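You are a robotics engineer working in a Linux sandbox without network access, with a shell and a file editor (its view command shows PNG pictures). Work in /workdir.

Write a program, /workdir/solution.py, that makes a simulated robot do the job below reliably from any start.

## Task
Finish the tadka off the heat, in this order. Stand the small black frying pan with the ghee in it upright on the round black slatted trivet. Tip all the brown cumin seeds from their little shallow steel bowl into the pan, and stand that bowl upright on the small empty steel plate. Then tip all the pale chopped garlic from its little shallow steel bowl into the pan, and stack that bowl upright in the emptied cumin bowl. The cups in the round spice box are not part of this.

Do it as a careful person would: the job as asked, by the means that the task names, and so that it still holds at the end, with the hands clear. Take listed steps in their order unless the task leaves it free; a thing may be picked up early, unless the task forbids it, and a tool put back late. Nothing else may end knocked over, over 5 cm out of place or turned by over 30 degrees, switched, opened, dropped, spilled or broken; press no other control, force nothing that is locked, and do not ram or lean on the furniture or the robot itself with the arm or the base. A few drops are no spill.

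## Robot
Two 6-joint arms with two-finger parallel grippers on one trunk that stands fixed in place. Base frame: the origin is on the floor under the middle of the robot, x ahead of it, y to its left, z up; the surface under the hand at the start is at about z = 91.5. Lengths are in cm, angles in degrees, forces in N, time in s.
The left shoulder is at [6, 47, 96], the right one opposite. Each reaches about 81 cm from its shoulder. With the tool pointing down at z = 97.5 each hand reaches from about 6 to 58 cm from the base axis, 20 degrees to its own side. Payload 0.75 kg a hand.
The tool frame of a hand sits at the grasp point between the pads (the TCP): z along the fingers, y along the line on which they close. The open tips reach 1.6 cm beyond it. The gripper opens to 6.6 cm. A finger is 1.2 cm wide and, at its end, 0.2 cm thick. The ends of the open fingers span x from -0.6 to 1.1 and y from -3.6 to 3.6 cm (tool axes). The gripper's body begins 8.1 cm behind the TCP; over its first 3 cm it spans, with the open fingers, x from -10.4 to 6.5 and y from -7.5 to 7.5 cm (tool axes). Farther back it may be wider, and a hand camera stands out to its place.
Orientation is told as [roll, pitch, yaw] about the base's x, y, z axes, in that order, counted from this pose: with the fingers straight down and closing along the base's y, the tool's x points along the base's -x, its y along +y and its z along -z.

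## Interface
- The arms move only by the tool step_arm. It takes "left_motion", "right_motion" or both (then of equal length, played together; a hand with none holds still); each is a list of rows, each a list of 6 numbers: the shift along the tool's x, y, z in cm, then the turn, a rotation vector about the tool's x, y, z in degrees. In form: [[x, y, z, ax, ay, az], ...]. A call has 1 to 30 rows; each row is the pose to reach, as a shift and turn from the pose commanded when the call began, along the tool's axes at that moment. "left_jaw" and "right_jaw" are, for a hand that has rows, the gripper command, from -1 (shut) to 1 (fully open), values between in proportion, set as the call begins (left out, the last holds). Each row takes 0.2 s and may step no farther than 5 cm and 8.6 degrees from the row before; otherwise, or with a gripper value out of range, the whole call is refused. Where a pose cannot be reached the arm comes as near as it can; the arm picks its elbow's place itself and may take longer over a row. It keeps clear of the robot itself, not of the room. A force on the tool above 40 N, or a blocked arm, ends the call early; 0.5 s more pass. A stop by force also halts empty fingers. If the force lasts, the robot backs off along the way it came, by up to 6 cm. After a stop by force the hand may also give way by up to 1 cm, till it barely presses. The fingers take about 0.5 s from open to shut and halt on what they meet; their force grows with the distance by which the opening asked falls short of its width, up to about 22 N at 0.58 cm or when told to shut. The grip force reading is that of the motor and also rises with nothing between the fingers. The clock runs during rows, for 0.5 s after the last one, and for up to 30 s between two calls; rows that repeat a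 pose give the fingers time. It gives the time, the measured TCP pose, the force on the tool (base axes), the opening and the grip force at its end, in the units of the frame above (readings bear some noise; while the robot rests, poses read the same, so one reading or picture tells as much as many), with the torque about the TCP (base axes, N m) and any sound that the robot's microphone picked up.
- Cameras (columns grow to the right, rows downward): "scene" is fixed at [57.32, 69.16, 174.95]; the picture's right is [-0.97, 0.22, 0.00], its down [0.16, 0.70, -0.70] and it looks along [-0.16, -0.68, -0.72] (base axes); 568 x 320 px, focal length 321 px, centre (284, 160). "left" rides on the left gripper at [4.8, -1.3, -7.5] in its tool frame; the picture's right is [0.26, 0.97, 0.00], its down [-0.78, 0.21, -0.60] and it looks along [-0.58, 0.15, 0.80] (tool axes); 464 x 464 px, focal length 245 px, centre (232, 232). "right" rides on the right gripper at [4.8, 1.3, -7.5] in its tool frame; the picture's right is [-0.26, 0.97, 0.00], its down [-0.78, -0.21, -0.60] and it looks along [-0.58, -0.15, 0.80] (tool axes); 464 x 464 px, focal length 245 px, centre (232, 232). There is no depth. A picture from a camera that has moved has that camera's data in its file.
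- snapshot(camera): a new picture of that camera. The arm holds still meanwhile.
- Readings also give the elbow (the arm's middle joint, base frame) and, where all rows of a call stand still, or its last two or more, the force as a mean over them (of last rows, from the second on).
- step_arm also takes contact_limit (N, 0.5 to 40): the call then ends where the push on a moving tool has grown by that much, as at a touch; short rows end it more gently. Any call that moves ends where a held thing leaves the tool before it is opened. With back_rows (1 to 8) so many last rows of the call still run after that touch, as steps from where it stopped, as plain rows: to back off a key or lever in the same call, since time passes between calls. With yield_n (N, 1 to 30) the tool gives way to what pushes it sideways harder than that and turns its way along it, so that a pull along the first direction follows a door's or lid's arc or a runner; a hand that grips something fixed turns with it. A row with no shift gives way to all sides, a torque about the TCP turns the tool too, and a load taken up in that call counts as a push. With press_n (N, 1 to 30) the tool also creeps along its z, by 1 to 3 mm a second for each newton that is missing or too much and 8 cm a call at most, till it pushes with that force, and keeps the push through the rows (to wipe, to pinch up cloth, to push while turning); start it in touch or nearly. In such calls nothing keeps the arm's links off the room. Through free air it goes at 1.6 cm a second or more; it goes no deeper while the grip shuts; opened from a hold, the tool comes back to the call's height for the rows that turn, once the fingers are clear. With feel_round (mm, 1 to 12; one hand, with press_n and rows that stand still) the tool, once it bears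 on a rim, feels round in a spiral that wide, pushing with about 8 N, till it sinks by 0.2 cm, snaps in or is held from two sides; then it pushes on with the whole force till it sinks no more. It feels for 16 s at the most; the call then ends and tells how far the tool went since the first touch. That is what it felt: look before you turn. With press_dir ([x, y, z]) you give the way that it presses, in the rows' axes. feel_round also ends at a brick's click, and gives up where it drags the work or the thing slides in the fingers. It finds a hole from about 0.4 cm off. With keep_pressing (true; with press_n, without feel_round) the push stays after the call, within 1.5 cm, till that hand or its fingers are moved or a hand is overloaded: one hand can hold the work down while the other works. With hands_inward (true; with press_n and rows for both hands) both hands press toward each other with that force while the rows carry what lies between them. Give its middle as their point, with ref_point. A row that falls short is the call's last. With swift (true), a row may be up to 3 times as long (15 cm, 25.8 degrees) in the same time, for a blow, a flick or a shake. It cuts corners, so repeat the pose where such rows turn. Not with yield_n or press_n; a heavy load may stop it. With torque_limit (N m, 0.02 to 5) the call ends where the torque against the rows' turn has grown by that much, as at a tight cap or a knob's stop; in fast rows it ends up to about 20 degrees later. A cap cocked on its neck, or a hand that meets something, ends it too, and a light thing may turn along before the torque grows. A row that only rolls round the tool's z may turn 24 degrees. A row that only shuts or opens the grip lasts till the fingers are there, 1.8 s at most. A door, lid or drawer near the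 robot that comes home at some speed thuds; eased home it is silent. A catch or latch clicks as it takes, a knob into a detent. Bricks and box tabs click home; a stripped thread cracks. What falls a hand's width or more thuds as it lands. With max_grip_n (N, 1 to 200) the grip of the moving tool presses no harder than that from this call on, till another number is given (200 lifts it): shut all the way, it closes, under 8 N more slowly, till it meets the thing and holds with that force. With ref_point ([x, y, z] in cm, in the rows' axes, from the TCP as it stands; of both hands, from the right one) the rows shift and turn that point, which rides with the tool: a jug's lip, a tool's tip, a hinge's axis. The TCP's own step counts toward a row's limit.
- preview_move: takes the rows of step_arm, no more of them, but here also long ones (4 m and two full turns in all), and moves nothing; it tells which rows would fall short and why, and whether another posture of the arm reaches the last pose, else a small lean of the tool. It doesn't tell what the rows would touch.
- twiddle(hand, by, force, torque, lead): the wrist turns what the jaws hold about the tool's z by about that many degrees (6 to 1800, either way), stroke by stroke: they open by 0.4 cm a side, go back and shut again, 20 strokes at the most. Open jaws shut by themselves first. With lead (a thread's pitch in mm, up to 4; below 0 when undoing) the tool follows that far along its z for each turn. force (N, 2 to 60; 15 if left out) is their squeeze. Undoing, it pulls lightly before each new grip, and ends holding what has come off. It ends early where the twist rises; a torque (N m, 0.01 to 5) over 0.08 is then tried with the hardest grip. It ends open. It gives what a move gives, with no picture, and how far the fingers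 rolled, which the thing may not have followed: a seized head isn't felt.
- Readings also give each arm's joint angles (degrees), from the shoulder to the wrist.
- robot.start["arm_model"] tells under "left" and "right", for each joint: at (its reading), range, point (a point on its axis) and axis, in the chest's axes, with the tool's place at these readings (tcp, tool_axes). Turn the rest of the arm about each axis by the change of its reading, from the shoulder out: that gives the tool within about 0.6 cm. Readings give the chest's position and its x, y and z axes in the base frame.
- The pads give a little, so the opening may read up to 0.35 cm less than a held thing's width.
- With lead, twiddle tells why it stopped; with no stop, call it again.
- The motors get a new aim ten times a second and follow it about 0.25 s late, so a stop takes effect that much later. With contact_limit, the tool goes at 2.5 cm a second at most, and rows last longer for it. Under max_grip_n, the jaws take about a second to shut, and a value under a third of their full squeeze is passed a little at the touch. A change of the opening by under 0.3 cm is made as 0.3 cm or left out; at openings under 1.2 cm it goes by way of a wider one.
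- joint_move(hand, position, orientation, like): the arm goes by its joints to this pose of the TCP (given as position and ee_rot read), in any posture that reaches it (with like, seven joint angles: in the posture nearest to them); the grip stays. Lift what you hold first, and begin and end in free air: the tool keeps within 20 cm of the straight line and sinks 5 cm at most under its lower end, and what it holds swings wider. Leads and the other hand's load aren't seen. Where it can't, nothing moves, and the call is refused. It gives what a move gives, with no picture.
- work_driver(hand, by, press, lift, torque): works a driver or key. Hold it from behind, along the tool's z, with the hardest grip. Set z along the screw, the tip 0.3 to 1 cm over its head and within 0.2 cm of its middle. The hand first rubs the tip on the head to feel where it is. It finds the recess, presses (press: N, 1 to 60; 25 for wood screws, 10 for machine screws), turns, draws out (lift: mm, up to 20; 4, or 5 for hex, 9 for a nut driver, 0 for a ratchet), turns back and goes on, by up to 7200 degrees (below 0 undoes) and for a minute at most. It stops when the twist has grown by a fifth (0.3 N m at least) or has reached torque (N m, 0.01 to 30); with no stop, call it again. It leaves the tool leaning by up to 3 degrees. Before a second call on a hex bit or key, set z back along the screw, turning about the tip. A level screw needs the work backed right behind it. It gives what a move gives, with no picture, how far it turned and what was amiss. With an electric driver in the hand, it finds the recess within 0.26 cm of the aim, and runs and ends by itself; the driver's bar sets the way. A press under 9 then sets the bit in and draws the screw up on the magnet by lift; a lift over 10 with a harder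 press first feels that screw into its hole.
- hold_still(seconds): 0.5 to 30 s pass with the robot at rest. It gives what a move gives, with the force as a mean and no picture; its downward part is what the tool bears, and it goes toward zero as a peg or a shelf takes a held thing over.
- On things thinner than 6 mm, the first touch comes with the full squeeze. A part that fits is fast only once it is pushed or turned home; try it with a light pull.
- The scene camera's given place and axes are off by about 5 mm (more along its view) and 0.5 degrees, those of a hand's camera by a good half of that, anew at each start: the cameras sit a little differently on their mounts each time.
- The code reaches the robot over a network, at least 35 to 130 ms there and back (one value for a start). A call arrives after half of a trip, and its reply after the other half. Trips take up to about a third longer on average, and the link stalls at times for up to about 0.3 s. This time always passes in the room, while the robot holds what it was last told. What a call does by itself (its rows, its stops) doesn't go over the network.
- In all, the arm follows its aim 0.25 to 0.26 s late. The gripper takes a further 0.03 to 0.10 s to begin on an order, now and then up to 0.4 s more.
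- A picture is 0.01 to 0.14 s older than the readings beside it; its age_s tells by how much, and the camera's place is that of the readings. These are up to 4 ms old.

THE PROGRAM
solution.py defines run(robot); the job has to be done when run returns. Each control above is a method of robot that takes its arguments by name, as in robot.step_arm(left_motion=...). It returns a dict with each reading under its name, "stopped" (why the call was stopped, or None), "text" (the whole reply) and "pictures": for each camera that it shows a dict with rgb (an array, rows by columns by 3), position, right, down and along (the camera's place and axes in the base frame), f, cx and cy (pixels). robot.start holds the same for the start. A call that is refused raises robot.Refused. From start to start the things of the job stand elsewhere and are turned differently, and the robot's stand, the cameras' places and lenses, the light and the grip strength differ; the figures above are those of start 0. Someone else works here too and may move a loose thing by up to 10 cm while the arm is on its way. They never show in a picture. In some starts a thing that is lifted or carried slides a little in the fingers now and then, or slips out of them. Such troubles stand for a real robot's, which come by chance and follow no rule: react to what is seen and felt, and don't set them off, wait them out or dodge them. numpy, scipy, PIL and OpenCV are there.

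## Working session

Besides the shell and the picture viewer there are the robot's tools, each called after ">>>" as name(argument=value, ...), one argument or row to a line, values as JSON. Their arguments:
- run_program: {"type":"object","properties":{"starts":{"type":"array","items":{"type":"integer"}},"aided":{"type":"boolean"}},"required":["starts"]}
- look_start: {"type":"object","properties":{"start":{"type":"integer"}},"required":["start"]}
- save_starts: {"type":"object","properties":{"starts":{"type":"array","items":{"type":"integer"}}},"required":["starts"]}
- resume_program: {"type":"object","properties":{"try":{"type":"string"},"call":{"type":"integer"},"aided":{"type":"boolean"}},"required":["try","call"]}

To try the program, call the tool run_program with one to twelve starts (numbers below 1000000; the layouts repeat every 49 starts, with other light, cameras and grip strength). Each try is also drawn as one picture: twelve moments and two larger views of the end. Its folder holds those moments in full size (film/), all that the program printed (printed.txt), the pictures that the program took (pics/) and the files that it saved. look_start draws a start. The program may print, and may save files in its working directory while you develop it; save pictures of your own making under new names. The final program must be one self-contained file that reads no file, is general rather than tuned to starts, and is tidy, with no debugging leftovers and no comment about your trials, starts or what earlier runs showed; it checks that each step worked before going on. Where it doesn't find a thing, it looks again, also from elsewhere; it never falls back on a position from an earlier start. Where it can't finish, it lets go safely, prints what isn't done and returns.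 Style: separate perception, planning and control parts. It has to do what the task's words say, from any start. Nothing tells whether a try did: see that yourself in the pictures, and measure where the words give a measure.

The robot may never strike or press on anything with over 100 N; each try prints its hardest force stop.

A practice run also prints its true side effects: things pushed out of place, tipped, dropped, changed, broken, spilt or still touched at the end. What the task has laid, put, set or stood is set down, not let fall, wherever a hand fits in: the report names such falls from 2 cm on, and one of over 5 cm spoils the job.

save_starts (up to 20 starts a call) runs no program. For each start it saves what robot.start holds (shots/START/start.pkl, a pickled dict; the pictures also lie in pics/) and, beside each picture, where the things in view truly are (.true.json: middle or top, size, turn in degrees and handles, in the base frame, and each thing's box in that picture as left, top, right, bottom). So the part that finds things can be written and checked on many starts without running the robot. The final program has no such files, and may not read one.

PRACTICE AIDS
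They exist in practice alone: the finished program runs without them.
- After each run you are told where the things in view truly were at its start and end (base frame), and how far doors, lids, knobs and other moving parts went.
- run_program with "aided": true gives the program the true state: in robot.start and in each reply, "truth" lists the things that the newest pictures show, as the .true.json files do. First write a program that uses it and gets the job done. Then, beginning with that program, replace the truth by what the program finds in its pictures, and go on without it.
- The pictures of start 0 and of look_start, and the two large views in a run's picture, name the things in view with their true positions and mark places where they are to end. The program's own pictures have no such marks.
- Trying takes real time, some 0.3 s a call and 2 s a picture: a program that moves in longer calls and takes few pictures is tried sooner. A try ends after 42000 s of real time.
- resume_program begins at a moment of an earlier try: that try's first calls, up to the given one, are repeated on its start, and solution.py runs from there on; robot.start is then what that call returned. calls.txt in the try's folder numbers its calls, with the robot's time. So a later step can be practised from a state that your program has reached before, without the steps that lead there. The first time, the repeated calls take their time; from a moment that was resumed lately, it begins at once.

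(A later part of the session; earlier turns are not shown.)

```bash
cd /workdir/dev; cat src/20_vision.py
```

```text
# ----------------------------------------------------------------------------
# Perception
# ----------------------------------------------------------------------------

def blurred(image, width):
    return cv2.GaussianBlur(image, (0, 0), width)


class View:
    """A picture with its camera, whose given pose is put right by `correction`."""

    def __init__(self, picture, correction=np.eye(4)):
        self.rgb = np.asarray(picture["rgb"], np.float32)
        self.axes = np.array([picture["right"], picture["down"], picture["along"]]) @ correction[:3, :3].T
        self.position = apply(correction, picture["position"])
        self.focal, self.centre = picture["f"], np.array([picture["cx"], picture["cy"]]) - 0.5
        self.hidden = np.zeros(self.rgb.shape[:2], np.uint8)
        tones = np.dstack([blurred(self.rgb.mean(-1), 0.8), 3 * blurred(self.rgb[..., 0] - self.rgb[..., 2], 1.3)])
        gx, gy = (cv2.Sobel(tones, -1, *order, scale=0.125) for order in ((1, 0), (0, 1)))
        energy = (gx * gx + gy * gy).sum(-1)
        doubled_angle = np.stack([(gx * gx - gy * gy).sum(-1), 2 * (gx * gy).sum(-1)], -1)
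        self.edges = doubled_angle / (np.sqrt(energy * blurred(energy, 4.0)) + 6.0)[..., None]
        self.blurred_edges = {}

    def project(self, points):
        local = (points - self.position) @ self.axes.T
        return self.centre + self.focal * local[..., :2] / np.maximum(local[..., 2:], 0.5)

    def resolution(self, point):
        """Pixels per cm at that point."""
        return self.focal / max(norm(point - self.position), 5.0)

    def hide(self, points):
        """Leaves out the part of the picture that a solid with these corners covers."""
        cover = np.zeros_like(self.hidden)
        cv2.fillConvexPoly(cover, cv2.convexHull(self.project(points).round().astype(np.int32)), 1)
        self.hidden |= cv2.dilate(cover, np.ones((9, 9), np.uint8))

    def hide_fingers(self, tool, gap):
        for part, side in itertools.product(FINGER_PARTS, (1, -1)):
            self.hide(apply(tool, (part + gap / 2 * Y) * [1, side, 1]))

    def hide_thing(self, kind, pose):
        self.hide(apply(pose, np.vstack([circle(kind.radius + 0.15), circle(0.85 * kind.radius, -kind.height)])))
        if kind is PAN:
            self.hide(apply(pose, grid(handle_point(13.0), [7.0, 1.3, 0.8], [2, 2, 2])))

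    def sample(self, image, pixels):
        flat = pixels.reshape(-1, 2).astype(np.float32)
        table = np.pad(flat, ((0, -len(flat) % 1024), (0, 0))).reshape(-1, 1024, 2)
        values = cv2.remap(image, table, None, cv2.INTER_LINEAR, borderMode=cv2.BORDER_REPLICATE)
        values = values.reshape((-1,) + image.shape[2:])[:len(flat)]
        return values.reshape(pixels.shape[:-1] + image.shape[2:])

    def shows(self, pixels):
        inside = ((pixels >= 1) & (pixels <= np.array(self.rgb.shape[1::-1]) - 2)).all(-1)
        return inside & (self.sample(self.hidden, pixels) == 0)

    def tones(self, points, grain=0.08):
        """Log brightness and log of red over blue at the points, NaN where they do not show."""
        width = max(0.6, grain * self.resolution(points.reshape(-1, 3).mean(0)))
        pixels = self.project(points)
        logs = np.log(self.sample(blurred(self.rgb, width), pixels) + 10.0)
        tones = np.stack([logs.mean(-1), logs[..., 0] - logs[..., 2]], -1)
        return np.where(self.shows(pixels)[..., None], tones, np.nan)

    def match(self, outline, poses, blur=0.7):
        """How well the outline follows edges at each pose: 0 by chance, 1 or more where it lies on them."""
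        blur = max(round(blur, 1), 0.7)
        if blur not in self.blurred_edges:
            self.blurred_edges[blur] = blurred(self.edges, blur)
        starts, ends = (self.project(apply(poses, outline[:, end])) for end in (0, 1))
        pixels, (u, v) = (starts + ends) / 2, np.moveaxis(ends - starts, -1, 0)
        edges = self.sample(self.blurred_edges[blur], pixels)
        agreement = (edges[..., 0] * (v * v - u * u) - edges[..., 1] * 2 * u * v) / (u * u + v * v + 1e-9)
        seen = self.shows(pixels)
        return (agreement * seen).sum(-1) / np.maximum(seen.sum(-1), 0.35 * len(outline))


def fit(view, outline, pose_of, half_widths, counts, blur, rounds=3, cost=0.0):
    """The best pose of an outline, and its match: a grid search over parameters, then on finer grids.

    `pose_of` turns rows of parameters into poses; `cost` is what the match loses at a half width.
    """
    half_widths, counts = np.asarray(half_widths, float), np.asarray(counts)
    candidates, steps = grid(0.0, half_widths, counts), 2 * half_widths / np.maximum(counts - 1, 2)
    finer = np.where(half_widths > 0, 5, 1)
    for _ in range(rounds + 1):
        matches = view.match(outline, pose_of(candidates), blur)
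        best = np.argmax(matches - ((candidates / np.maximum(half_widths, 1e-6)) ** 2 * cost).sum(1))
        chosen, candidates = candidates[best], grid(candidates[best], steps, finer)
        steps, blur = steps / 2, blur / 2
    return pose_of(chosen[None])[0], matches[best]


def quartiles(samples):
    """The quartiles of each row's samples; NaN where under a tenth of them are known."""
    known = np.isfinite(samples[..., 0]).sum(1)
    ranks = (np.outer([0.25, 0.5, 0.75], known)).astype(int)
    values = np.sort(samples, axis=1)[np.arange(len(samples)), ranks]
    return np.where((known > samples.shape[1] / 10)[:, None], values, np.nan)


def disc(radius, height=0.0):
    return np.vstack([circle(radius * share, height, n) for share, n in ((0.2, 4), (0.45, 8), (0.7, 12), (1.0, 16))])


def unlikeness(view, kind, places, counter=None):
    """How much the colours at each place speak against that kind of thing standing there.

    Given the counter's tones, the thing must also show as a whole and have bare counter round it.
    """
    border = view.tones(places[:, None] + circle(kind.radius + 1.2 + kind.height / 2, -0.7 * kind.height))
    inside = quartiles(view.tones(places[:, None] + disc(0.75 * kind.radius, -0.3 * kind.height)))
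    around = quartiles(border)
    shade, warmth = inside[1, :, 0] - around[1, :, 0], inside[2, :, 1] - around[1, :, 1]
    faults = [2 * np.abs(shade - np.clip(shade, *kind.shade)), 5 * np.abs(warmth - np.clip(warmth, *kind.warmth))]
    if counter is not None:
        faults.append(3 * np.maximum(np.isnan(border[..., 0]).mean(1) - 0.3, 0))
        if kind is not PAN:
            faults += [np.maximum(around[2, :, 0] - around[0, :, 0] - 0.3, 0) / 2,
                       np.maximum(np.abs(around[1] - counter) - [0.25, 0.06], 0) @ [2, 5]]
    return np.nansum(faults, 0)


def counter_tones(view):
    """The bare counter's tones, as the commonest ones before the robot."""
    tones = view.tones(grid([40.0, 0.0, COUNTER], [12, 45, 0], [13, 46, 1]))
    return quartiles(tones[None])[1, 0]


def with_handle(view, pose):
    """The pan's pose, turned the way that its handle points, and the match of rim and handle."""
    poses = stand(origin(pose), np.arange(0.0, 360.0, 3.0))
    middle = np.array([handle_point(radius) for radius in np.arange(8.0, 18.0)])
    brightness = quartiles(view.tones(apply(poses, middle)))[2, :, 0]
    paleness = np.nan_to_num(brightness - np.log(view.rgb.mean() + 10.0), nan=0.0)
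    blur = 0.25 * view.resolution(origin(pose))
    pose = poses[np.argmax(view.match(HANDLE, poses, blur) - np.maximum(paleness, -0.5))]
    pose, _ = fit(view, np.concatenate([PAN.outline, HANDLE]), lambda p: pose @ stand(p[:, :3], p[:, 3]),
                  [0.4, 0.4, 0.6, 5.0], [5, 5, 5, 7], blur / 2)
    return pose, min(view.match(PAN.outline, pose[None])[0], view.match(HANDLE, pose[None])[0] + 0.3)


def find(view, kind, middle, spread, avoid=(), counter=None):
    """The pose of the thing within `spread` (along x, y and z) of `middle`, or None."""
    resolution = view.resolution(middle)
    step = float(np.clip(3.0 / resolution, 0.3, 0.8))
    counts = (2 * np.asarray(spread) / [step, step, 0.9]).astype(int) + 1
    places = grid(middle, spread, counts)
    matches = np.concatenate([view.match(kind.outline[::2], shift(part), 0.55 * step * resolution)
                              for part in np.array_split(places, len(places) // 4000 + 1)])
    peaks = matches == maximum_filter(matches.reshape(counts), 5).ravel()
    for other in avoid:
        peaks &= apart(places, other) > 4.0
    peaks = np.flatnonzero(peaks)[np.argsort(-matches[peaks])[:80]]
    if len(peaks) == 0:
        return None
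    promise = matches[peaks] - unlikeness(view, kind, places[peaks], counter) / 2
    found = []
    for place in places[peaks[np.argsort(-promise)[:4]]]:
        axes = np.array([X, Y, (place - view.position) / (place - view.position)[2]])
        pose, match = fit(view, kind.outline, lambda p: shift(place + p @ axes),
                          [0.8, 0.8, min(spread[2], 1.0)], [13, 13, 9 if spread[2] else 1], 0.08 * resolution)
        if kind is PAN:
            pose, match = with_handle(view, pose)
        found.append((match - unlikeness(view, kind, origin(pose)[None], counter)[0], pose))
    score, pose = max(found, key=lambda pair: pair[0])
    return pose if score > 0.6 else None


def find_in_grip(view, kind, tool, expected):
    """The pose of a held thing, which may have slid or swung between the pads, or None.

    A bowl's rim tells little about its tilt, so that is only changed where no shift fits.
    """
    pads = tool @ shift(FINGERTIP * [1, 1, 0.4])
    pads = stand(origin(pads), heading(pads[:3, 1]) - 90.0)

    def pose_of(p):
        return pads @ shift(p[:, :3]) @ turn(p[:, 3:] @ [X, Y]) @ inv(pads) @ expected

    if kind is PAN:
        pose, match = fit(view, np.concatenate([kind.outline, HANDLE]), pose_of, [1.0, 0.25, 0.9, 4.0, 14.0],
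                          [7, 3, 7, 3, 13], 4.0, 4, cost=0.06)
        return pose if match > 1.0 else None
    for tilts, counts in (([0.0, 0.0], [13, 9, 9, 1, 1]), ([12.0, 24.0], [9, 3, 7, 5, 7])):
        pose, match = fit(view, kind.outline, pose_of, [1.2, 0.7, 1.0, *tilts], counts, 3.0, 4,
                          cost=np.array([0.05, 0.05, 0.15, 0.1, 0.1]))
        if match > 0.9:
            return pose
    return None


def holds_food(view, bowl):
    """Whether the floor of the bowl at that pose looks grainy rather than smooth."""
    floor = grid(0.0, [2.2, 2.2, 0.0], [25, 25, 1])
    floor = apply(bowl, floor[norm(floor, axis=1) < 2.2] - 1.9 * Z)
    grain = np.abs(view.tones(floor, 0.03) - view.tones(floor, 0.15))
    return quartiles(grain[None])[2, 0, 0] > 0.055


def hand_error(kin, sightings):
    """The turn that makes sightings of one thing agree, and by how much they still disagree.

    Each is the tool's pose as read, and the thing's place in the tool's frame.
    """
    readings, places = map(np.array, zip(*sightings))
    tools = kin.actual(readings)
    seen = origin(tools @ shift(places))
    effects = np.radians(tools[:, :3, :3] @ np.cross(np.eye(3), places[:, None]))
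    misses, effects = seen - seen.mean(0), effects - effects.mean(0)
    trust = 1 / np.array([0.08, 0.08, 0.4])
    rows = np.vstack([*(effects * trust[:, None]), np.eye(3) / 4.0])
    wanted = np.r_[(misses * trust).ravel(), -0.4 * rotation_vector(kin.skew) / 4.0]
    change = np.linalg.lstsq(rows, wanted, rcond=None)[0]
    return turn(change), apart(misses, effects @ change).max()


def mount_error(picture, tool, gap):
    """The shift that puts a hand camera where it truly sits on the tool, as the open fingers tell it."""
    pose, match = fit(View(picture), mirrored(FINGER_EDGES + gap / 2 * Y), lambda p: tool @ shift(p),
                      [0.7] * 3, [11] * 3, 2.5)
    return inv(pose) @ tool if match > 0.8 else np.eye(4)


def bare_counter(view, places, radius):
    """Whether nothing but counter shows round each place."""
    tones = view.tones(places[:, None] + np.vstack([disc(0.8 * radius), circle(radius, 0, 24)]), 0.2)
    middle = quartiles(tones)[1]
    even = (np.abs(tones - middle[:, None]) < [0.17, 0.05]).all((1, 2))
    return even & (np.abs(middle - counter_tones(view)) < [0.2, 0.05]).all(1)
```

>>> run_program(
  starts=[1,4,19,23,26,34],
  aided=true,
)

```text
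start 1: the program ran to its end; ended at 339 s after 237 calls; force stops 0; side effects: none; picture: runs/016_start1/film.png
truly, at the start (base frame, cm): small frying pan middle [62.2, 19.3, 95.7], turned 96.0 degrees; trivet middle [31.4, 15.6, 92.4], turned -122.0 degrees; cumin bowl middle [43.4, -31.6, 92.6], turned -60.0 degrees; chilli plate middle [34.6, -15.6, 92.3], turned 171.0 degrees; garlic bowl middle [40.5, 35.6, 92.6], turned -20.0 degrees; front left knob middle [53.1, 42.2, 93.2], turned to 0.0 degrees (shut 0.0, open 180.0); back left knob middle [53.1, 35.7, 93.2], turned to 0.0 degrees (shut 0.0, open 180.0); garam masala cup middle [56.8, -55.1, 93.7], turned -90.0 degrees; back right knob middle [53.1, 29.2, 93.2], turned to 0.0 degrees (shut 0.0, open 180.0); measuring teaspoon middle [57.0, -37.1, 91.7], turned -152.0 degrees; quarter teaspoon middle [56.0, -32.1, 91.6], turned -158.0 degrees; ground coriander cup middle [61.1, -50.4, 93.7], turned -90.0 degrees; salt cup middle [58.7, -61.2, 93.7], turned -90.0 degrees; front right knob middle [53.1, 22.7, 93.2], turned to 0.0 degrees (shut 0.0, open 180.0); spare spice cup middle [63.0, -56.5, 93.7], turned -90.0 degrees; round spice box middle [63.0, -56.5, 94.3], turned -90.0 degrees
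truly, at the end (base frame, cm): small frying pan middle [31.1, 21.7, 95.8], turned 106.0 degrees; trivet middle [31.5, 15.4, 92.4], turned -122.0 degrees; cumin bowl middle [41.1, -0.7, 92.6], turned -48.0 degrees; chilli plate middle [34.6, -15.6, 92.3], turned 171.0 degrees; garlic bowl middle [40.5, 35.6, 92.6], turned -20.0 degrees; front left knob middle [53.1, 42.2, 93.2], turned to 0.0 degrees (shut 0.0, open 180.0); back left knob middle [53.1, 35.7, 93.2], turned to 0.0 degrees (shut 0.0, open 180.0); garam masala cup middle [56.8, -55.1, 93.7], turned -90.0 degrees; back right knob middle [53.1, 29.2, 93.2], turned to 0.0 degrees (shut 0.0, open 180.0); measuring teaspoon middle [57.0, -37.1, 91.7], turned -152.0 degrees; quarter teaspoon middle [56.0, -32.1, 91.6], turned -158.0 degrees; ground coriander cup middle [61.1, -50.4, 93.7], turned -90.0 degrees; front right knob middle [53.1, 22.7, 93.2], turned to 0.0 degrees (shut 0.0, open 180.0); spare spice cup middle [63.0, -56.5, 93.7], turned -90.0 degrees; round spice box middle [63.0, -56.5, 94.3], turned -90.0 degrees; top right drawer unit pan drawer middle [45.1, -53.0, 77.8], slid to 0.0 (shut 0.0, open 47.5)
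truly, parts that move: front left knob turns from 0 (shut) to 180 (open) degrees: 0 at the start, 0 to 0 on the way, 0 at the end; back left knob turns from 0 (shut) to 180 (open) degrees: 0 at the start, 0 to 0 on the way, 0 at the end; back right knob turns from 0 (shut) to 180 (open) degrees: 0 at the start, 0 to 0 on the way, 0 at the end; front right knob turns from 0 (shut) to 180 (open) degrees: 0 at the start, 0 to 0 on the way, 0 at the end; front right coil turns from 0 (shut) to 100 (open) degrees: -0 at the start, -0 to -0 on the way, -0 at the end; front left coil turns from 0 (shut) to 100 (open) degrees: -0 at the start, -0 to -0 on the way, -0 at the end; back right coil turns from 0 (shut) to 100 (open) degrees: -0 at the start, -0 to -0 on the way, -0 at the end; top right drawer unit pan drawer slides from 0 (shut) to 475 (open) mm: 0 at the start, 0 to 0 on the way, 0 at the end
Setback: the pan is not where it was
Setback: the pan is not where it was
Setback: the pan is not where it was
Setback: the pan is not where it was
Not done: tip the cumin into the pan
Not done: stand the cumin bowl on the plate
Not done: tip the garlic into the pan
Not done: stack the garlic bowl in the cumin bowl

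start 4: the program ran to its end; ended at 378 s after 269 calls; force stops 0; side effects: none; picture: runs/016_start4/film.png
truly, at the start (base frame, cm): small frying pan middle [67.2, 19.3, 95.7], turned 96.0 degrees; trivet middle [42.4, 16.3, 92.4], turned 17.0 degrees; cumin bowl middle [47.0, -38.6, 92.6], turned -72.0 degrees; chilli plate middle [43.0, -16.0, 92.3], turned -90.0 degrees; garlic bowl middle [49.8, 33.2, 92.6], turned 86.0 degrees; front left knob middle [58.1, 42.2, 93.2], turned to 0.0 degrees (shut 0.0, open 180.0); back left knob middle [58.1, 35.7, 93.2], turned to 0.0 degrees (shut 0.0, open 180.0); garam masala cup middle [61.8, -55.1, 93.7], turned -90.0 degrees; back right knob middle [58.1, 29.2, 93.2], turned to 0.0 degrees (shut 0.0, open 180.0); measuring teaspoon middle [62.0, -37.1, 91.7], turned -152.0 degrees; quarter teaspoon middle [61.0, -32.1, 91.6], turned -158.0 degrees; ground coriander cup middle [66.1, -50.4, 93.7], turned -90.0 degrees; salt cup middle [63.7, -61.2, 93.7], turned -90.0 degrees; top right drawer unit pan drawer middle [50.1, -53.0, 77.8], slid to 0.0 (shut 0.0, open 47.5); front right knob middle [58.1, 22.7, 93.2], turned to 0.0 degrees (shut 0.0, open 180.0)
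truly, at the end (base frame, cm): small frying pan middle [39.7, 22.9, 95.8], turned 118.0 degrees; trivet middle [42.6, 16.4, 92.4], turned 16.0 degrees; cumin bowl middle [42.6, -16.2, 93.0], turned -71.0 degrees; chilli plate middle [43.0, -16.0, 92.3], turned -90.0 degrees; garlic bowl middle [42.6, -16.0, 94.7], turned 61.0 degrees; front left knob middle [58.1, 42.2, 93.2], turned to 0.0 degrees (shut 0.0, open 180.0); back left knob middle [58.1, 35.7, 93.2], turned to 0.0 degrees (shut 0.0, open 180.0); garam masala cup middle [61.8, -55.1, 93.7], turned -90.0 degrees; back right knob middle [58.1, 29.2, 93.2], turned to 0.0 degrees (shut 0.0, open 180.0); measuring teaspoon middle [62.0, -37.1, 91.7], turned -152.0 degrees; quarter teaspoon middle [61.0, -32.1, 91.6], turned -158.0 degrees; ground coriander cup middle [66.1, -50.4, 93.7], turned -90.0 degrees; salt cup middle [63.7, -61.2, 93.7], turned -90.0 degrees; top right drawer unit pan drawer middle [50.1, -53.0, 77.8], slid to 0.0 (shut 0.0, open 47.5); front right knob middle [58.1, 22.7, 93.2], turned to 0.0 degrees (shut 0.0, open 180.0)
truly, parts that move: front left knob turns from 0 (shut) to 180 (open) degrees: 0 at the start, 0 to 0 on the way, 0 at the end; back left knob turns from 0 (shut) to 180 (open) degrees: 0 at the start, 0 to 0 on the way, 0 at the end; back right knob turns from 0 (shut) to 180 (open) degrees: 0 at the start, 0 to 0 on the way, 0 at the end; top right drawer unit pan drawer slides from 0 (shut) to 475 (open) mm: 0 at the start, 0 to 0 on the way, 0 at the end; front right knob turns from 0 (shut) to 180 (open) degrees: 0 at the start, 0 to 0 on the way, 0 at the end; front left coil turns from 0 (shut) to 100 (open) degrees: -0 at the start, -0 to -0 on the way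, -0 at the end; front right coil turns from 0 (shut) to 100 (open) degrees: -0 at the start, -0 to -0 on the way, -0 at the end; back right coil turns from 0 (shut) to 100 (open) degrees: -0 at the start, -0 to -0 on the way, -0 at the end

start 19: the program ran to its end; ended at 445 s after 308 calls; force stops 9, the hardest at 40 N; side effects: none; picture: runs/016_start19/film.png
truly, at the start (base frame, cm): small frying pan middle [72.2, 24.3, 95.7], turned 96.0 degrees; trivet middle [48.4, 7.5, 92.4], turned -5.0 degrees; cumin bowl middle [53.2, -26.8, 92.6], turned -127.0 degrees; chilli plate middle [48.0, -11.0, 92.3], turned -90.0 degrees; garlic bowl middle [44.7, 22.8, 92.6], turned -109.0 degrees; front left knob middle [63.1, 47.2, 93.2], turned to 0.0 degrees (shut 0.0, open 180.0); back left knob middle [63.1, 40.7, 93.2], turned to 0.0 degrees (shut 0.0, open 180.0); back right knob middle [63.1, 34.2, 93.2], turned to 0.0 degrees (shut 0.0, open 180.0); garam masala cup middle [66.8, -50.1, 93.7], turned -90.0 degrees; front right knob middle [63.1, 27.7, 93.2], turned to 0.0 degrees (shut 0.0, open 180.0)
truly, at the end (base frame, cm): small frying pan middle [50.9, 13.4, 95.8], turned 65.0 degrees; trivet middle [48.5, 7.5, 92.4], turned -6.0 degrees; cumin bowl middle [47.9, -11.2, 93.0], turned -114.0 degrees; chilli plate middle [48.0, -11.0, 92.3], turned -90.0 degrees; garlic bowl middle [47.9, -11.1, 94.7], turned -145.0 degrees; front left knob middle [63.1, 47.2, 93.2], turned to 0.0 degrees (shut 0.0, open 180.0); back left knob middle [63.1, 40.7, 93.2], turned to 0.0 degrees (shut 0.0, open 180.0); back right knob middle [63.1, 34.2, 93.2], turned to 0.0 degrees (shut 0.0, open 180.0); garam masala cup middle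 [66.8, -50.1, 93.7], turned -90.0 degrees
truly, parts that move: front left knob turns from 0 (shut) to 180 (open) degrees: 0 at the start, 0 to 0 on the way, 0 at the end; back left knob turns from 0 (shut) to 180 (open) degrees: 0 at the start, 0 to 0 on the way, 0 at the end; back right knob turns from 0 (shut) to 180 (open) degrees: 0 at the start, 0 to 0 on the way, 0 at the end; front right knob turns from 0 (shut) to 180 (open) degrees: 0 at the start, 0 to 0 on the way, 0 at the end; front right coil turns from 0 (shut) to 100 (open) degrees: -0 at the start, -0 to -0 on the way, -0 at the end; back right coil turns from 0 (shut) to 100 (open) degrees: -0 at the start, -0 to -0 on the way, -0 at the end; front left coil turns from 0 (shut) to 100 (open) degrees: -0 at the start, -0 to -0 on the way, -0 at the end; top right drawer unit pan drawer slides from 0 (shut) to 475 (open) mm: 0 at the start, 0 to 0 on the way, 0 at the end
Setback: the trivet is not where it was

start 23: the program ran to its end; ended at 235 s after 153 calls; force stops 0; side effects: spilled 12 ml or g; something was spilt; picture: runs/016_start23/film.png
truly, at the start (base frame, cm): small frying pan middle [62.2, 24.3, 95.7], turned 96.0 degrees; trivet middle [34.5, 11.0, 92.4], turned 50.0 degrees; cumin bowl middle [41.8, -17.2, 92.6], turned 119.0 degrees; chilli plate middle [28.0, -13.5, 92.3], turned -93.0 degrees; garlic bowl middle [40.6, 43.8, 92.6], turned 63.0 degrees; garam masala cup middle [56.8, -50.1, 93.7], turned -90.0 degrees; salt cup middle [58.7, -56.2, 93.7], turned -90.0 degrees; front right knob middle [53.1, 27.7, 93.2], turned to 0.0 degrees (shut 0.0, open 180.0); ground coriander cup middle [61.1, -45.4, 93.7], turned -90.0 degrees;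 back right knob middle [53.1, 34.2, 93.2], turned to 0.0 degrees (shut 0.0, open 180.0); measuring teaspoon middle [57.0, -32.1, 91.7], turned -152.0 degrees; spare spice cup middle [63.0, -51.5, 93.7], turned -90.0 degrees; round spice box middle [63.0, -51.5, 94.3], turned -90.0 degrees; quarter teaspoon middle [56.0, -27.1, 91.6], turned -158.0 degrees; top right drawer unit pan drawer middle [45.1, -48.0, 77.8], slid to 0.0 (shut 0.0, open 47.5); back left knob middle [53.1, 40.7, 93.2], turned to 0.0 degrees (shut 0.0, open 180.0)
truly, at the end (base frame, cm): small frying pan middle [22.3, 23.0, 94.0], turned -135.0 degrees; trivet middle [33.7, 12.0, 92.4], turned 42.0 degrees; cumin bowl middle [27.5, -13.6, 93.0], turned 112.0 degrees; chilli plate middle [28.0, -13.5, 92.3], turned -93.0 degrees; garlic bowl middle [27.5, -13.6, 94.7], turned -7.0 degrees; garam masala cup middle [56.8, -50.1, 93.7], turned -90.0 degrees; salt cup middle [58.7, -56.2, 93.7], turned -90.0 degrees; ground coriander cup middle [61.1, -45.4, 93.7], turned -90.0 degrees; front right knob middle [53.1, 27.7, 93.2], turned to 0.0 degrees (shut 0.0, open 180.0); measuring teaspoon middle [57.0, -32.1, 91.7], turned -152.0 degrees; back right knob middle [53.1, 34.2, 93.2], turned to 0.0 degrees (shut 0.0, open 180.0); spare spice cup middle [63.0, -51.5, 93.7], turned -90.0 degrees; round spice box middle [63.0, -51.5, 94.3], turned -90.0 degrees; quarter teaspoon middle [56.0, -27.1, 91.6], turned -158.0 degrees; top right drawer unit pan drawer middle [45.1, -48.0, 77.8], slid to 0.0 (shut 0.0, open 47.5); back left knob middle [53.1, 40.7, 93.2], turned to 0.0 degrees (shut 0.0, open 180.0)
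truly, parts that move: front right knob turns from 0 (shut) to 180 (open) degrees: 0 at the start, 0 to 0 on the way, 0 at the end; back right knob turns from 0 (shut) to 180 (open) degrees: 0 at the start, 0 to 0 on the way, 0 at the end; top right drawer unit pan drawer slides from 0 (shut) to 475 (open) mm: 0 at the start, 0 to 0 on the way, 0 at the end; back left knob turns from 0 (shut) to 180 (open) degrees: 0 at the start, 0 to 0 on the way, 0 at the end; front left knob turns from 0 (shut) to 180 (open) degrees: 0 at the start, 0 to 0 on the way, 0 at the end; front right coil turns from 0 (shut) to 100 (open) degrees: -0 at the start, -0 to -0 on the way, -0 at the end; front left coil turns from 0 (shut) to 100 (open) degrees: -0 at the start, -0 to -0 on the way, -0 at the end; back right coil turns from 0 (shut) to 100 (open) degrees: -0 at the start, -0 to -0 on the way, -0 at the end

start 26: the program ran to its end; ended at 111 s after 80 calls; force stops 0; side effects: none; picture: runs/016_start26/film.png
truly, at the start (base frame, cm): small frying pan middle [67.2, 19.3, 95.7], turned 96.0 degrees; trivet middle [39.4, 14.0, 92.4], turned 59.0 degrees; cumin bowl middle [44.3, -35.6, 92.6], turned -39.0 degrees; chilli plate middle [44.3, -12.8, 92.3], turned 114.0 degrees; garlic bowl middle [39.6, 36.2, 92.6], turned -100.0 degrees; front left knob middle [58.1, 42.2, 93.2], turned to 0.0 degrees (shut 0.0, open 180.0); back left knob middle [58.1, 35.7, 93.2], turned to 0.0 degrees (shut 0.0, open 180.0); garam masala cup middle [61.8, -55.1, 93.7], turned -90.0 degrees; back right knob middle [58.1, 29.2, 93.2], turned to 0.0 degrees (shut 0.0, open 180.0); measuring teaspoon middle [62.0, -37.1, 91.7], turned -152.0 degrees; quarter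 teaspoon middle [61.0, -32.1, 91.6], turned -158.0 degrees; ground coriander cup middle [66.1, -50.4, 93.7], turned -90.0 degrees; salt cup middle [63.7, -61.2, 93.7], turned -90.0 degrees; front right knob middle [58.1, 22.7, 93.2], turned to 0.0 degrees (shut 0.0, open 180.0); top right drawer unit pan drawer middle [50.1, -53.0, 77.8], slid to 0.0 (shut 0.0, open 47.5)
truly, at the end (base frame, cm): small frying pan middle [35.4, 19.8, 95.8], turned 129.0 degrees; trivet middle [39.3, 13.9, 92.4], turned 60.0 degrees; cumin bowl middle [44.3, -35.6, 92.6], turned -39.0 degrees; chilli plate middle [44.3, -12.8, 92.3], turned 114.0 degrees; garlic bowl middle [39.6, 36.2, 92.6], turned -100.0 degrees; front left knob middle [58.1, 42.2, 93.2], turned to 0.0 degrees (shut 0.0, open 180.0); back left knob middle [58.1, 35.7, 93.2], turned to 0.0 degrees (shut 0.0, open 180.0); garam masala cup middle [61.8, -55.1, 93.7], turned -90.0 degrees; back right knob middle [58.1, 29.2, 93.2], turned to 0.0 degrees (shut 0.0, open 180.0); measuring teaspoon middle [62.0, -37.1, 91.7], turned -152.0 degrees; quarter teaspoon middle [61.0, -32.1, 91.6], turned -158.0 degrees; ground coriander cup middle [66.1, -50.4, 93.7], turned -90.0 degrees; salt cup middle [63.7, -61.2, 93.7], turned -90.0 degrees; top right drawer unit pan drawer middle [50.1, -53.0, 77.8], slid to 0.0 (shut 0.0, open 47.5); front right knob middle [58.1, 22.7, 93.2], turned to 0.0 degrees (shut 0.0, open 180.0)
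truly, parts that move: front left knob turns from 0 (shut) to 180 (open) degrees: 0 at the start, 0 to 0 on the way, 0 at the end; back left knob turns from 0 (shut) to 180 (open) degrees: 0 at the start, 0 to 0 on the way, 0 at the end; back right knob turns from 0 (shut) to 180 (open) degrees: 0 at the start, 0 to 0 on the way, 0 at the end; front right knob turns from 0 (shut) to 180 (open) degrees: 0 at the start, 0 to 0 on the way, 0 at the end; top right drawer unit pan drawer slides from 0 (shut) to 475 (open) mm: 0 at the start, 0 to 0 on the way, 0 at the end; front right coil turns from 0 (shut) to 100 (open) degrees: -0 at the start, -0 to -0 on the way, -0 at the end; front left coil turns from 0 (shut) to 100 (open) degrees: -0 at the start, -0 to -0 on the way, -0 at the end; back right coil turns from 0 (shut) to 100 (open) degrees: -0 at the start, -0 to -0 on the way, -0 at the end
Setback: no place to pass the cumin bowl on
Setback: no place to pass the cumin bowl on
Setback: no place to pass the cumin bowl on
Setback: no place to pass the cumin bowl on
Not done: tip the cumin into the pan
Not done: stand the cumin bowl on the plate
Not done: tip the garlic into the pan
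Not done: stack the garlic bowl in the cumin bowl

start 34: the program ran to its end; ended at 152 s after 95 calls; force stops 0; side effects: none; picture: runs/016_start34/film.png
truly, at the start (base frame, cm): small frying pan middle [62.2, 19.3, 95.7], turned 95.0 degrees; trivet middle [28.6, -2.0, 92.4], turned 92.0 degrees; cumin bowl middle [46.0, -31.5, 92.6], turned 100.0 degrees; chilli plate middle [29.7, -22.0, 92.3], turned -172.0 degrees; garlic bowl middle [30.0, 18.3, 92.6], turned 11.0 degrees; front left knob middle [53.1, 42.2, 93.2], turned to 0.0 degrees (shut 0.0, open 180.0); back left knob middle [53.1, 35.7, 93.2], turned to 0.0 degrees (shut 0.0, open 180.0); back right knob middle [53.1, 29.2, 93.2], turned to 0.0 degrees (shut 0.0, open 180.0); front right knob middle [53.1, 22.7, 93.2], turned to 0.0 degrees (shut 0.0, open 180.0); dal pot middle [66.5, 53.5, 97.6], turned -28.0 degrees; front left coil middle [66.5, 53.7, 92.8], turned to -0.0 degrees (shut 0.0, open 100.0); large drip bowl middle [66.5, 53.5, 90.8], turned -90.0 degrees
truly, at the end (base frame, cm): small frying pan middle [31.7, 3.8, 95.8], turned 61.0 degrees; trivet middle [28.6, -2.0, 92.4], turned 92.0 degrees; cumin bowl middle [29.8, -21.5, 93.0], turned 125.0 degrees; chilli plate middle [29.7, -22.0, 92.3], turned -172.0 degrees; garlic bowl middle [30.0, 18.3, 92.6], turned 11.0 degrees; front left knob middle [53.1, 42.2, 93.2], turned to 0.0 degrees (shut 0.0, open 180.0); back left knob middle [53.1, 35.7, 93.2], turned to 0.0 degrees (shut 0.0, open 180.0); back right knob middle [53.1, 29.2, 93.2], turned to 0.0 degrees (shut 0.0, open 180.0); front right knob middle [53.1, 22.7, 93.2], turned to 0.0 degrees (shut 0.0, open 180.0); dal pot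 middle [66.5, 53.5, 97.6], turned -28.0 degrees; front left coil middle [66.5, 53.7, 92.8], turned to -0.0 degrees (shut 0.0, open 100.0)
truly, parts that move: front left knob turns from 0 (shut) to 180 (open) degrees: 0 at the start, 0 to 0 on the way, 0 at the end; back left knob turns from 0 (shut) to 180 (open) degrees: 0 at the start, 0 to 0 on the way, 0 at the end; back right knob turns from 0 (shut) to 180 (open) degrees: 0 at the start, 0 to 0 on the way, 0 at the end; front right knob turns from 0 (shut) to 180 (open) degrees: 0 at the start, 0 to 0 on the way, 0 at the end; front left coil turns from 0 (shut) to 100 (open) degrees: -0 at the start, -0 to -0 on the way, -0 at the end; front right coil turns from 0 (shut) to 100 (open) degrees: -0 at the start, -0 to -0 on the way, -0 at the end; back right coil turns from 0 (shut) to 100 (open) degrees: -0 at the start, -0 to -0 on the way, -0 at the end; right pan cupboard door turns from 0 (shut) to 108 (open) degrees: 0 at the start, 0 to 0 on the way, 0 at the end
Setback: the garlic bowl is out of the left hand's reach
Setback: the garlic bowl is out of the left hand's reach
Setback: the garlic bowl is out of the left hand's reach
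Setback: the garlic bowl is out of the left hand's reach
Not done: tip the garlic into the pan
Not done: stack the garlic bowl in the cumin bowl
```

```bash
cd /workdir; cut -c1-190 runs/016_start1/dev.txt | head -90
```

```text
 0 move_pan
  0 inspect left trivet  (17.0,12.0,7.0)
   sight #3 trivet [32.5 17.2 91.8]@0 moved 3.0 true [31.4 15.6 93.3] yaw -122.0 tilt 0
   sight #4 trivet [31.7 16.7 92.9]@0 moved 0.9 true [31.4 15.6 93.3] yaw -122.0 tilt 0
   sight #5 trivet [31.3 16.2 93.5]@0 moved 0.7 true [31.4 15.6 93.3] yaw -122.0 tilt 0
   hand_error [-4.5  3.7 -5. ] disagree 0.04
   = [30.7 15.6 93.3]@0 skew [-4.5  3.7 -5. ] h -1.36 bias [-0.83  0.47]
  12 inspect left pan  (14.0,9.5,5.0)
   sight #6 pan [61.8 12.2 95.7]@95 moved 0.9 true [62.9  12.69 96.4 ] yaw 96.0 tilt 0
   sight #7 pan [62.  12.3 96.9]@94 moved 0.2 true [62.9  12.69 96.4 ] yaw 96.0 tilt 0
   sight #8 pan [62.5 11.9 96.7]@97 moved 0.7 true [62.9  12.69 96.4 ] yaw 96.0 tilt 0
   hand_error [3.1 1.8 2.4] disagree 0.23
   sight #9 pan [61.8 12.2 95.6]@95 moved 0.7 true [62.9  12.69 96.4 ] yaw 96.0 tilt 0
   sight #10 pan [62.  11.6 96.2]@94 moved 0.6 true [62.9  12.69 96.4 ] yaw 96.0 tilt 0
   sight #11 pan [62.4 11.8 97.3]@97 moved 0.4 true [62.9  12.69 96.4 ] yaw 96.0 tilt 0
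   hand_error [0.6 1.7 4.8] disagree 0.23
   = [62.1 11.7 96.4]@97 skew [-3.6  5.6 -0.3] h -1.05 bias [-0.77  1.  ]
  shut gap 1.8
  match 1.38  grip #12 [ 0.05 -0.04 -0.22] [ 0.8 -2.   0. ] gap 1.8 at [61.8  11.67 99.75] tilt 2 true [62.24 12.53 99.7 ] yaw 99.0 tilt 1
  . l [29.6 23.8 99.3] err [ 0.07 -0.08  1.9 ] slack 2.8  None
  match 1.58  grip #13 [ 0.11 -0.08 -2.25] [  1.2 -14.6   0. ] gap 1.8 at [30.52 15.6  98.51] tilt 13 true [31.28 16.   99.8 ] yaw 102.0 tilt 13
  sight #13 trivet [30.5 15.2 93.3]@0 moved 0.4 true [31.4 15.6 93.3] yaw -122.0 tilt 0
  46 set_down [30.5 15.2 96.6]@97
   lowered to [ 0.35 -0.32 -0.83]
   release true [32.82 15.88 96.  ] yaw 105.0 tilt 15
   ends p [32.93 15.31 96.5 ] yaw 106.0 tilt 0 c [ 43.4 -31.6  93.7] yaw -60.0 tilt 0 g [40.5 35.6 93.7] yaw -20.0 tilt 0
  sight #14 pan [32.8 14.7 96.4]@103 moved 1.7 true [32.93 15.31 96.5 ] yaw 106.0 tilt 0
  sight #14 trivet [31.4 14.8 93.4]@0 moved 0.9 true [31.5 15.4 93.3] yaw -122.0 tilt 0
 63 tip cumin bowl
  71 plan_relay cumin bowl  
   [40.71 -2.4  93.7 ] (right,1) (left,1)
  71 take (right,1) cumin bowl
   71 inspect right cumin bowl  (14.0,9.0,4.2)
    sight #16 cumin bowl [ 43.5 -31.5  93.6]@0 moved 1.6 true [ 43.4 -31.6  93.7] yaw -60.0 tilt 0
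    sight #17 cumin bowl [ 43.4 -31.5  93.6]@0 moved 0.1 true [ 43.4 -31.6  93.7] yaw -60.0 tilt 0
    sight #18 cumin bowl [ 43.3 -31.7  93.7]@0 moved 0.2 true [ 43.4 -31.6  93.7] yaw -60.0 tilt 0
    hand_error [ 0.9 -1.3 -0.9] disagree 0.05
    = [ 43.2 -31.7  93.7]@0 skew [ 0.9 -1.3 -0.9] h -0.21 bias [-1.06  0.56]
   shut gap 0.52
   match 1.39   grip #19 [ 0.22  0.26 -0.25] [-0. -0.  0.] gap 0.44 at [ 43.2  -31.43  95.89] tilt 0 true [ 43.2 -31.4  95.9] yaw -56.0 tilt 6
  match 1.39  grip #20 [ 0.36  0.23 -0.29] [-0. -0. -0.] gap 0.44 at [40.67 -2.33 96.41] tilt 0 true [40.7 -2.8 96.5] yaw -26.0 tilt 6
  96 set_down [40.7 -2.4 93.7]@90
   lowered to [ 0.07  0.22 -0.08]
   release true [40.9 -2.4 94. ] yaw -24.0 tilt 10
   ends p [32.93 15.31 96.5 ] yaw 106.0 tilt 0 c [40.9 -2.4 93.7] yaw -21.0 tilt 0 g [40.5 35.6 93.7] yaw -20.0 tilt 0
  110 take (left,1) cumin bowl
   110 inspect left cumin bowl  (14.0,9.0,4.2)
    sight #21 cumin bowl [42.9 -4.1 95.3]@90 moved 2.9 true [40.9 -2.4 93.7] yaw -21.0 tilt 0
    sight #22 cumin bowl [42.3 -3.9 93.2]@90 moved 0.6 true [40.9 -2.4 93.7] yaw -21.0 tilt 0
    sight #23 cumin bowl [41.7 -3.7 93.9]@90 moved 0.7 true [40.9 -2.4 93.7] yaw -21.0 tilt 0
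    hand_error [-1.1 -7.9 -2.9] disagree 0.12
    = [41.1 -3.3 93.7]@90 skew [-4.9 -2.4 -2.9] h -0.20 bias [-1.06  0.56]
   shut gap 0.6
   match 1.45   grip #24 [ 0.17 -0.4   0.14] [ 0. -0.  0.] gap 0.6 at [41.01 -3.93 95.27] tilt 1 true [40.8 -2.8 95. ] yaw -22.0 tilt 1
  match 1.19  grip #25 [ 0.24 -0.71  0.02] [ 0.  0. -0.] gap 0.6 at [ 31.62  13.72 100.31] tilt 0 true [ 30.5  14.4 100.1] yaw 42.0 tilt 6
  none #25 pan [32.83 14.67 96.38] [2.0, 2.0, 1.3]
  none #25 pan [32.83 14.67 96.38] [12.0, 12.0, 1.8]
  !! the pan is not where it was
 146 recover
  151 set_down [41.1 -3.3 93.7]@-33
   lowered to [-0.03  0.07  0.17]
   release true [41.  -1.8 93.7] yaw -22.0 tilt 1
   ends p [32.93 15.31 96.5 ] yaw 106.0 tilt 0 c [41.  -1.7 93.7] yaw -21.0 tilt 0 g [40.5 35.6 93.7] yaw -20.0 tilt 0
 . l [ 30.  47. 116.] err [-0.44  0.16  1.63] slack 2.4  None
 172 tip cumin bowl
  172 take (left,1) cumin bowl
   172 inspect left cumin bowl  (14.0,9.0,4.2)
    sight #28 cumin bowl [41.1 -2.9 93.4]@-33 moved 0.4 true [41.  -1.7 93.7] yaw -21.0 tilt 0
    sight #29 cumin bowl [41.3 -3.  94. ]@-33 moved 0.3 true [41.  -1.7 93.7] yaw -21.0 tilt 0
    sight #30 cumin bowl [41.2 -3.  93.8]@-33 moved 0.1 true [41.  -1.7 93.7] yaw -21.0 tilt 0
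    hand_error [ 1.2  0.5 -1.8] disagree 0.11
    = [41.2 -2.9 93.7]@-33 skew [-3.6 -2.1 -4.7] h -0.06 bias [-1.06  0.56]
   shut gap 0.52
   match 1.31   grip #31 [ 0.54 -0.23  0.22] [0. 0. 0.] gap 0.42 at [41.65 -3.31 95.33] tilt 0 true [41.4 -2.4 95.1] yaw -36.0 tilt 5
  match 1.25  grip #32 [ 0.57 -0.5   0.41] [ 0.  0. -0.] gap 0.4 at [ 31.14  13.79 101.56] tilt 0 true [ 30.2  14.5 101.1] yaw 19.0 tilt 10
  none #32 pan [32.4 14.7 97.3] [2.0, 2.0, 1.3]
  none #32 pan [32.4 14.7 97.3] [12.0, 12.0, 1.8]
  !! the pan is not where it was
 202 recover
  206 set_down [41.2 -2.9 93.7]@-25
   lowered to [-0.23  0.19  0.6 ]
   release true [40.8 -1.4 94. ] yaw -37.0 tilt 8
   ends p [32.93 15.31 96.5 ] yaw 106.0 tilt 0 c [40.9 -1.4 93.7] yaw -37.0 tilt 0 g [40.5 35.6 93.7] yaw -20.0 tilt 0
 . l [ 30.   47.  115.9] err [-0.19 -0.05  1.51] slack 1.4  None
 225 tip cumin bowl
  225 take (left,1) cumin bowl
   225 inspect left cumin bowl  (14.0,9.0,4.2)
    sight #35 cumin bowl [41.3 -2.5 93.4]@-25 moved 0.3 true [40.9 -1.4 93.7] yaw -37.0 tilt 0
    sight #36 cumin bowl [41.3 -2.5 93.9]@-25 moved 0.0 true [40.9 -1.4 93.7] yaw -37.0 tilt 0
    sight #37 cumin bowl [41.2 -2.5 93.9]@-25 moved 0.1 true [40.9 -1.4 93.7] yaw -37.0 tilt 0
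```

```bash
cd /workdir; cut -c1-200 runs/016_start23/dev.txt | head -100
```

```text
 none #2 garlic bowl [48.   0.  93.7] [np.float64(34.0), np.float64(58.0), 0.0]
 . l [ 28.9  26.4 116.6] err [-0.26  0.14  0.16] slack -0.1  None
 11 move_pan
  11 inspect left trivet  (17.0,12.0,7.0)
   sight #4 trivet [35.  10.5 93.6]@0 moved 1.3 true [34.5 11.  93.3] yaw 50.0 tilt 0
   sight #5 trivet [35.  10.6 93.1]@0 moved 0.1 true [34.5 11.  93.3] yaw 50.0 tilt 0
   sight #6 trivet [34.9 10.8 93.3]@0 moved 0.2 true [34.5 11.  93.3] yaw 50.0 tilt 0
   hand_error [-0.  -1.5  0.1] disagree 0.02
   = [34.9 11.  93.3]@0 skew [-0.  -1.5  0.1] h -0.01 bias [-0.94 -0.02]
  30 inspect left pan  (14.0,9.5,5.0)
   sight #7 pan [63.3 17.7 96.4]@96 moved 0.8 true [62.9  17.69 96.4 ] yaw 96.0 tilt 0
   sight #8 pan [63.2 17.7 96.3]@96 moved 0.1 true [62.9  17.69 96.4 ] yaw 96.0 tilt 0
   sight #9 pan [62.9 17.7 96.2]@96 moved 0.3 true [62.9  17.69 96.4 ] yaw 96.0 tilt 0
   hand_error [-2.1 -0.5 -2.1] disagree 0.05
   = [62.8 17.8 96.4]@96 skew [-2.1 -2.  -2.1] h -0.40 bias [-0.69  0.28]
  shut gap 1.76
  match 1.74  grip #10 [ 0.05  0.16 -1.11] [  1.  -10.1  -0. ] gap 1.76 at [62.67 17.7  99.46] tilt 10 true [ 62.58  17.68 100.1 ] yaw 95.0 tilt 8
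  . l [34.  19.1 99. ] err [-0.05 -0.04  1.53] slack 4.8  None
  match 1.62  grip #11 [ 0.1   0.14 -1.18] [  1.5 -10.5   0. ] gap 1.76 at [ 34.79  11.   100.32] tilt 0 true [34.61 11.   99.9 ] yaw 97.0 tilt 2
  sight #11 trivet [34.6 11.4 93.4]@0 moved 0.6 true [34.5 11.  93.3] yaw 50.0 tilt 0
  57 set_down [34.6 11.4 96.7]@98
   lowered to [0.02 0.05 0.02]
   release true [34.51 11.4  96.4 ] yaw 97.0 tilt 3
   ends p [34.41 11.2  96.5 ] yaw 97.0 tilt 0 c [ 41.8 -17.2  93.7] yaw 119.0 tilt 0 g [40.6 43.8 93.7] yaw 63.0 tilt 0
  sight #12 pan [34.2 11.2 96.6]@96 moved 0.5 true [34.41 11.2  96.5 ] yaw 97.0 tilt 0
  sight #12 trivet [34.2 11.1 93.6]@0 moved 0.5 true [34.5 11.  93.3] yaw 50.0 tilt 0
 72 tip cumin bowl
  . l [ 28.4  21.2 121.5] err [ 0.15 -0.12  0.16] slack -0.1  None
  77 take (right,1) cumin bowl
   77 inspect right cumin bowl  (14.0,9.0,4.2)
    sight #14 cumin bowl [ 42.  -17.1  93.5]@0 moved 0.2 true [ 41.8 -17.2  93.7] yaw 119.0 tilt 0
    sight #15 cumin bowl [ 42.  -17.2  93.4]@0 moved 0.1 true [ 41.8 -17.2  93.7] yaw 119.0 tilt 0
    sight #16 cumin bowl [ 42.  -17.2  93.6]@0 moved 0.0 true [ 41.8 -17.2  93.7] yaw 119.0 tilt 0
    hand_error [ 0.4 -0.6  0. ] disagree 0.03
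    = [ 42.  -17.3  93.7]@0 skew [ 0.4 -0.6  0. ] h -0.51 bias [-0.67  0.27]
   shut gap 0.43
   shut gap 0.46
   match 1.38   grip #17 [0.05 0.38 0.37] [0. 0. 0.] gap 0.46 at [ 41.56 -17.29  96.27] tilt 1 true [ 41.7 -17.4  95.9] yaw 116.0 tilt 4
  match 1.45  grip #18 [0.06 0.29 0.4 ] [-0.  0. -0.] gap 0.46 at [ 28.65   9.05 100.97] tilt 0 true [29.3  8.2 99.9] yaw 102.0 tilt 3
  sight #18 pan [34.2 12.4 93.9]@96 moved 1.2 true [34.41 11.2  96.5 ] yaw 97.0 tilt 0
  . r [25.9  9.6 97.5] err [ 0.23 -0.17  1.88] slack 3.3  None
  . r [25.9  9.6 97.5] err [0.19 0.23 1.83] slack 3.3  None
  . r [25.9  9.6 97.5] err [0.11 0.29 1.7 ] slack 3.4  None
  . r [ 35.3  10.7 107.8] err [ 0.45 -0.56 -3.63] slack 2.2  None
  . r [25.9  9.6 97.5] err [-0.98 -0.04 -1.02] slack 2.2  None
  food #19 False
  match 1.01  grip #19 [0.33 0.19 0.45] [ 0. -0. -0.] gap 0.32 at [27.7  10.31 96.96] tilt 1 true [28.3  9.4 95.9] yaw 106.0 tilt 11
 123 put cumin bowl
  match 1.11  grip #20 [0.06 0.26 0.79] [ 0. -0. -0.] gap 0.32 at [ 28.08 -14.1   97.01] tilt 0 true [ 28.2 -14.1  95.8] yaw 113.0 tilt 14
  sight #20 plate [ 28.6 -12.7  90.8]@0 moved 1.2 true [ 28.   -13.5   93.05] yaw -93.0 tilt 0
  match 0.97  grip #21 [ 0.51 -0.18  0.41] [ 0. -0. -0.] gap 0.43 at [ 29.03 -11.92  94.81] tilt 1 true [ 28.7 -12.5  94.5] yaw 112.0 tilt 14
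  sight #21 plate [ 27.8 -13.1  93.5]@0 moved 0.9 true [ 28.   -13.5   93.05] yaw -93.0 tilt 0
  . r [ 24.7 -14.4  96.8] err [-0.15 -0.58 -2.18] slack 5.3  None
  match 1.04  grip #22 [0.4  0.04 0.27] [-0. -0. -0.] gap 0.38 at [ 27.59 -13.3   97.11] tilt 1 true [ 27.5 -13.8  96.6] yaw 111.0 tilt 11
  sight #22 plate [ 27.9 -13.2  93.7]@0 moved 0.1 true [ 28.   -13.5   93.05] yaw -93.0 tilt 0
  136 set_down [ 27.9 -13.2  94.8]@95
   lowered to [ 0.02 -0.21  0.11]
   release true [ 27.8 -13.9  94.5] yaw 111.0 tilt 11
   ends p [27.  27.7 94.7] yaw -135.0 tilt 0 c [ 27.8 -13.8  94.1] yaw 112.0 tilt 0 g [40.6 43.8 93.7] yaw 63.0 tilt 0
  sight #23 cumin bowl [ 27.8 -13.4  94.5]@95 moved 0.1 true [ 27.8 -13.8  94.1] yaw 112.0 tilt 0
  sight #23 plate [ 28.  -13.2  93.8]@0 moved 0.1 true [ 28.   -13.5   93.05] yaw -93.0 tilt 0
 149 tip garlic bowl
  155 take (left,1) garlic bowl
   155 inspect left garlic bowl  (14.0,9.0,4.2)
    . l [ 39.1  39.6 107.7] err [-0.23  0.03  0.31] slack -0.2  None
    sight #25 garlic bowl [39.9 42.8 93.6]@0 moved 1.3 true [40.6 43.8 93.7] yaw 63.0 tilt 0
    sight #26 garlic bowl [40.  43.  93.5]@0 moved 0.2 true [40.6 43.8 93.7] yaw 63.0 tilt 0
    sight #27 garlic bowl [40.1 43.3 93.4]@0 moved 0.3 true [40.6 43.8 93.7] yaw 63.0 tilt 0
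    hand_error [2.1 1.9 1.5] disagree 0.05
    = [40.2 43.5 93.7]@0 skew [ 0.  -0.1 -0.6] h -0.72 bias [-0.67  0.27]
   shut gap 0.54
   match 1.31   grip #28 [-0.1  -0.15  0.11] [ 0. -0.  0.] gap 0.54 at [40.05 43.08 95.87] tilt 1 true [40.4 43.2 95.5] yaw 65.0 tilt 1
  match 1.55  grip #29 [-0.08 -0.27  0.36] [ 0. -0. -0.] gap 0.51 at [33.44 11.6  98.14] tilt 0 true [33.8 11.8 97.8] yaw 88.0 tilt 2
  sight #29 pan [34.  11.5 96.4]@96 moved 0.9 true [27.  27.7 94.7] yaw -135.0 tilt 0
  food #30 False
  match 1.40  grip #30 [ 0.16 -0.13  0.11] [ 0.  0. -0.] gap 0.43 at [33.21 11.17 99.99] tilt 0 true [33.6 11.3 99.8] yaw 85.0 tilt 6
 202 put garlic bowl
  match 1.45  grip #31 [ 0.01 -0.1  -0.14] [ 0. -0. -0.] gap 0.43 at [28.21 -6.98 98.85] tilt 0 true [28.5 -6.7 98.5] yaw -8.0 tilt 4
  sight #31 cumin bowl [ 27.1 -14.1  94.8]@95 moved 1.0 true [ 27.8 -13.8  94.1] yaw 112.0 tilt 0
  sight #31 plate [ 27.3 -13.8  93.8]@0 moved 0.9 true [ 28.   -13.5   93.05] yaw -93.0 tilt 0
  match 1.43  grip #32 [ 0.03 -0.13 -0.17] [ 0.  0. -0.] gap 0.43 at [ 27.07 -14.05  99.2 ] tilt 0 true [ 27.4 -13.7  98.9] yaw -9.0 tilt 4
  sight #32 plate [ 27.6 -13.9  93.6]@0 moved 0.3 true [ 28.   -13.5   93.05] yaw -93.0 tilt 0
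  211 set_down [ 27.4 -14.2  96.4]@-56
   lowered to [-0.26  0.26  0.45]
   release true [ 27.5 -13.6  96.5] yaw -9.0 tilt 4
   ends p [27.  27.7 94.7] yaw -135.0 tilt 0 c [ 27.5 -13.6  94.1] yaw 112.0 tilt 0 g [ 27.5 -13.6  95.8] yaw -7.0 tilt 9
  sight #33 garlic bowl [ 26.8 -13.8  96.5]@-56 moved 0.3 true [ 27.5 -13.6  95.8] yaw -7.0 tilt 9
  sight #33 plate [ 27.4 -13.8  93.7]@0 moved 0.2 true [ 28.   -13.5   93.05] yaw -93.0 tilt 0
 . l [ 28.4  21.2 121.8] err [-0.08  0.19  0.94] slack -0.1  None
 left mount [ 0.11  0.05 -0.17]
 right mount [-0.46  0.05  0.35]
```

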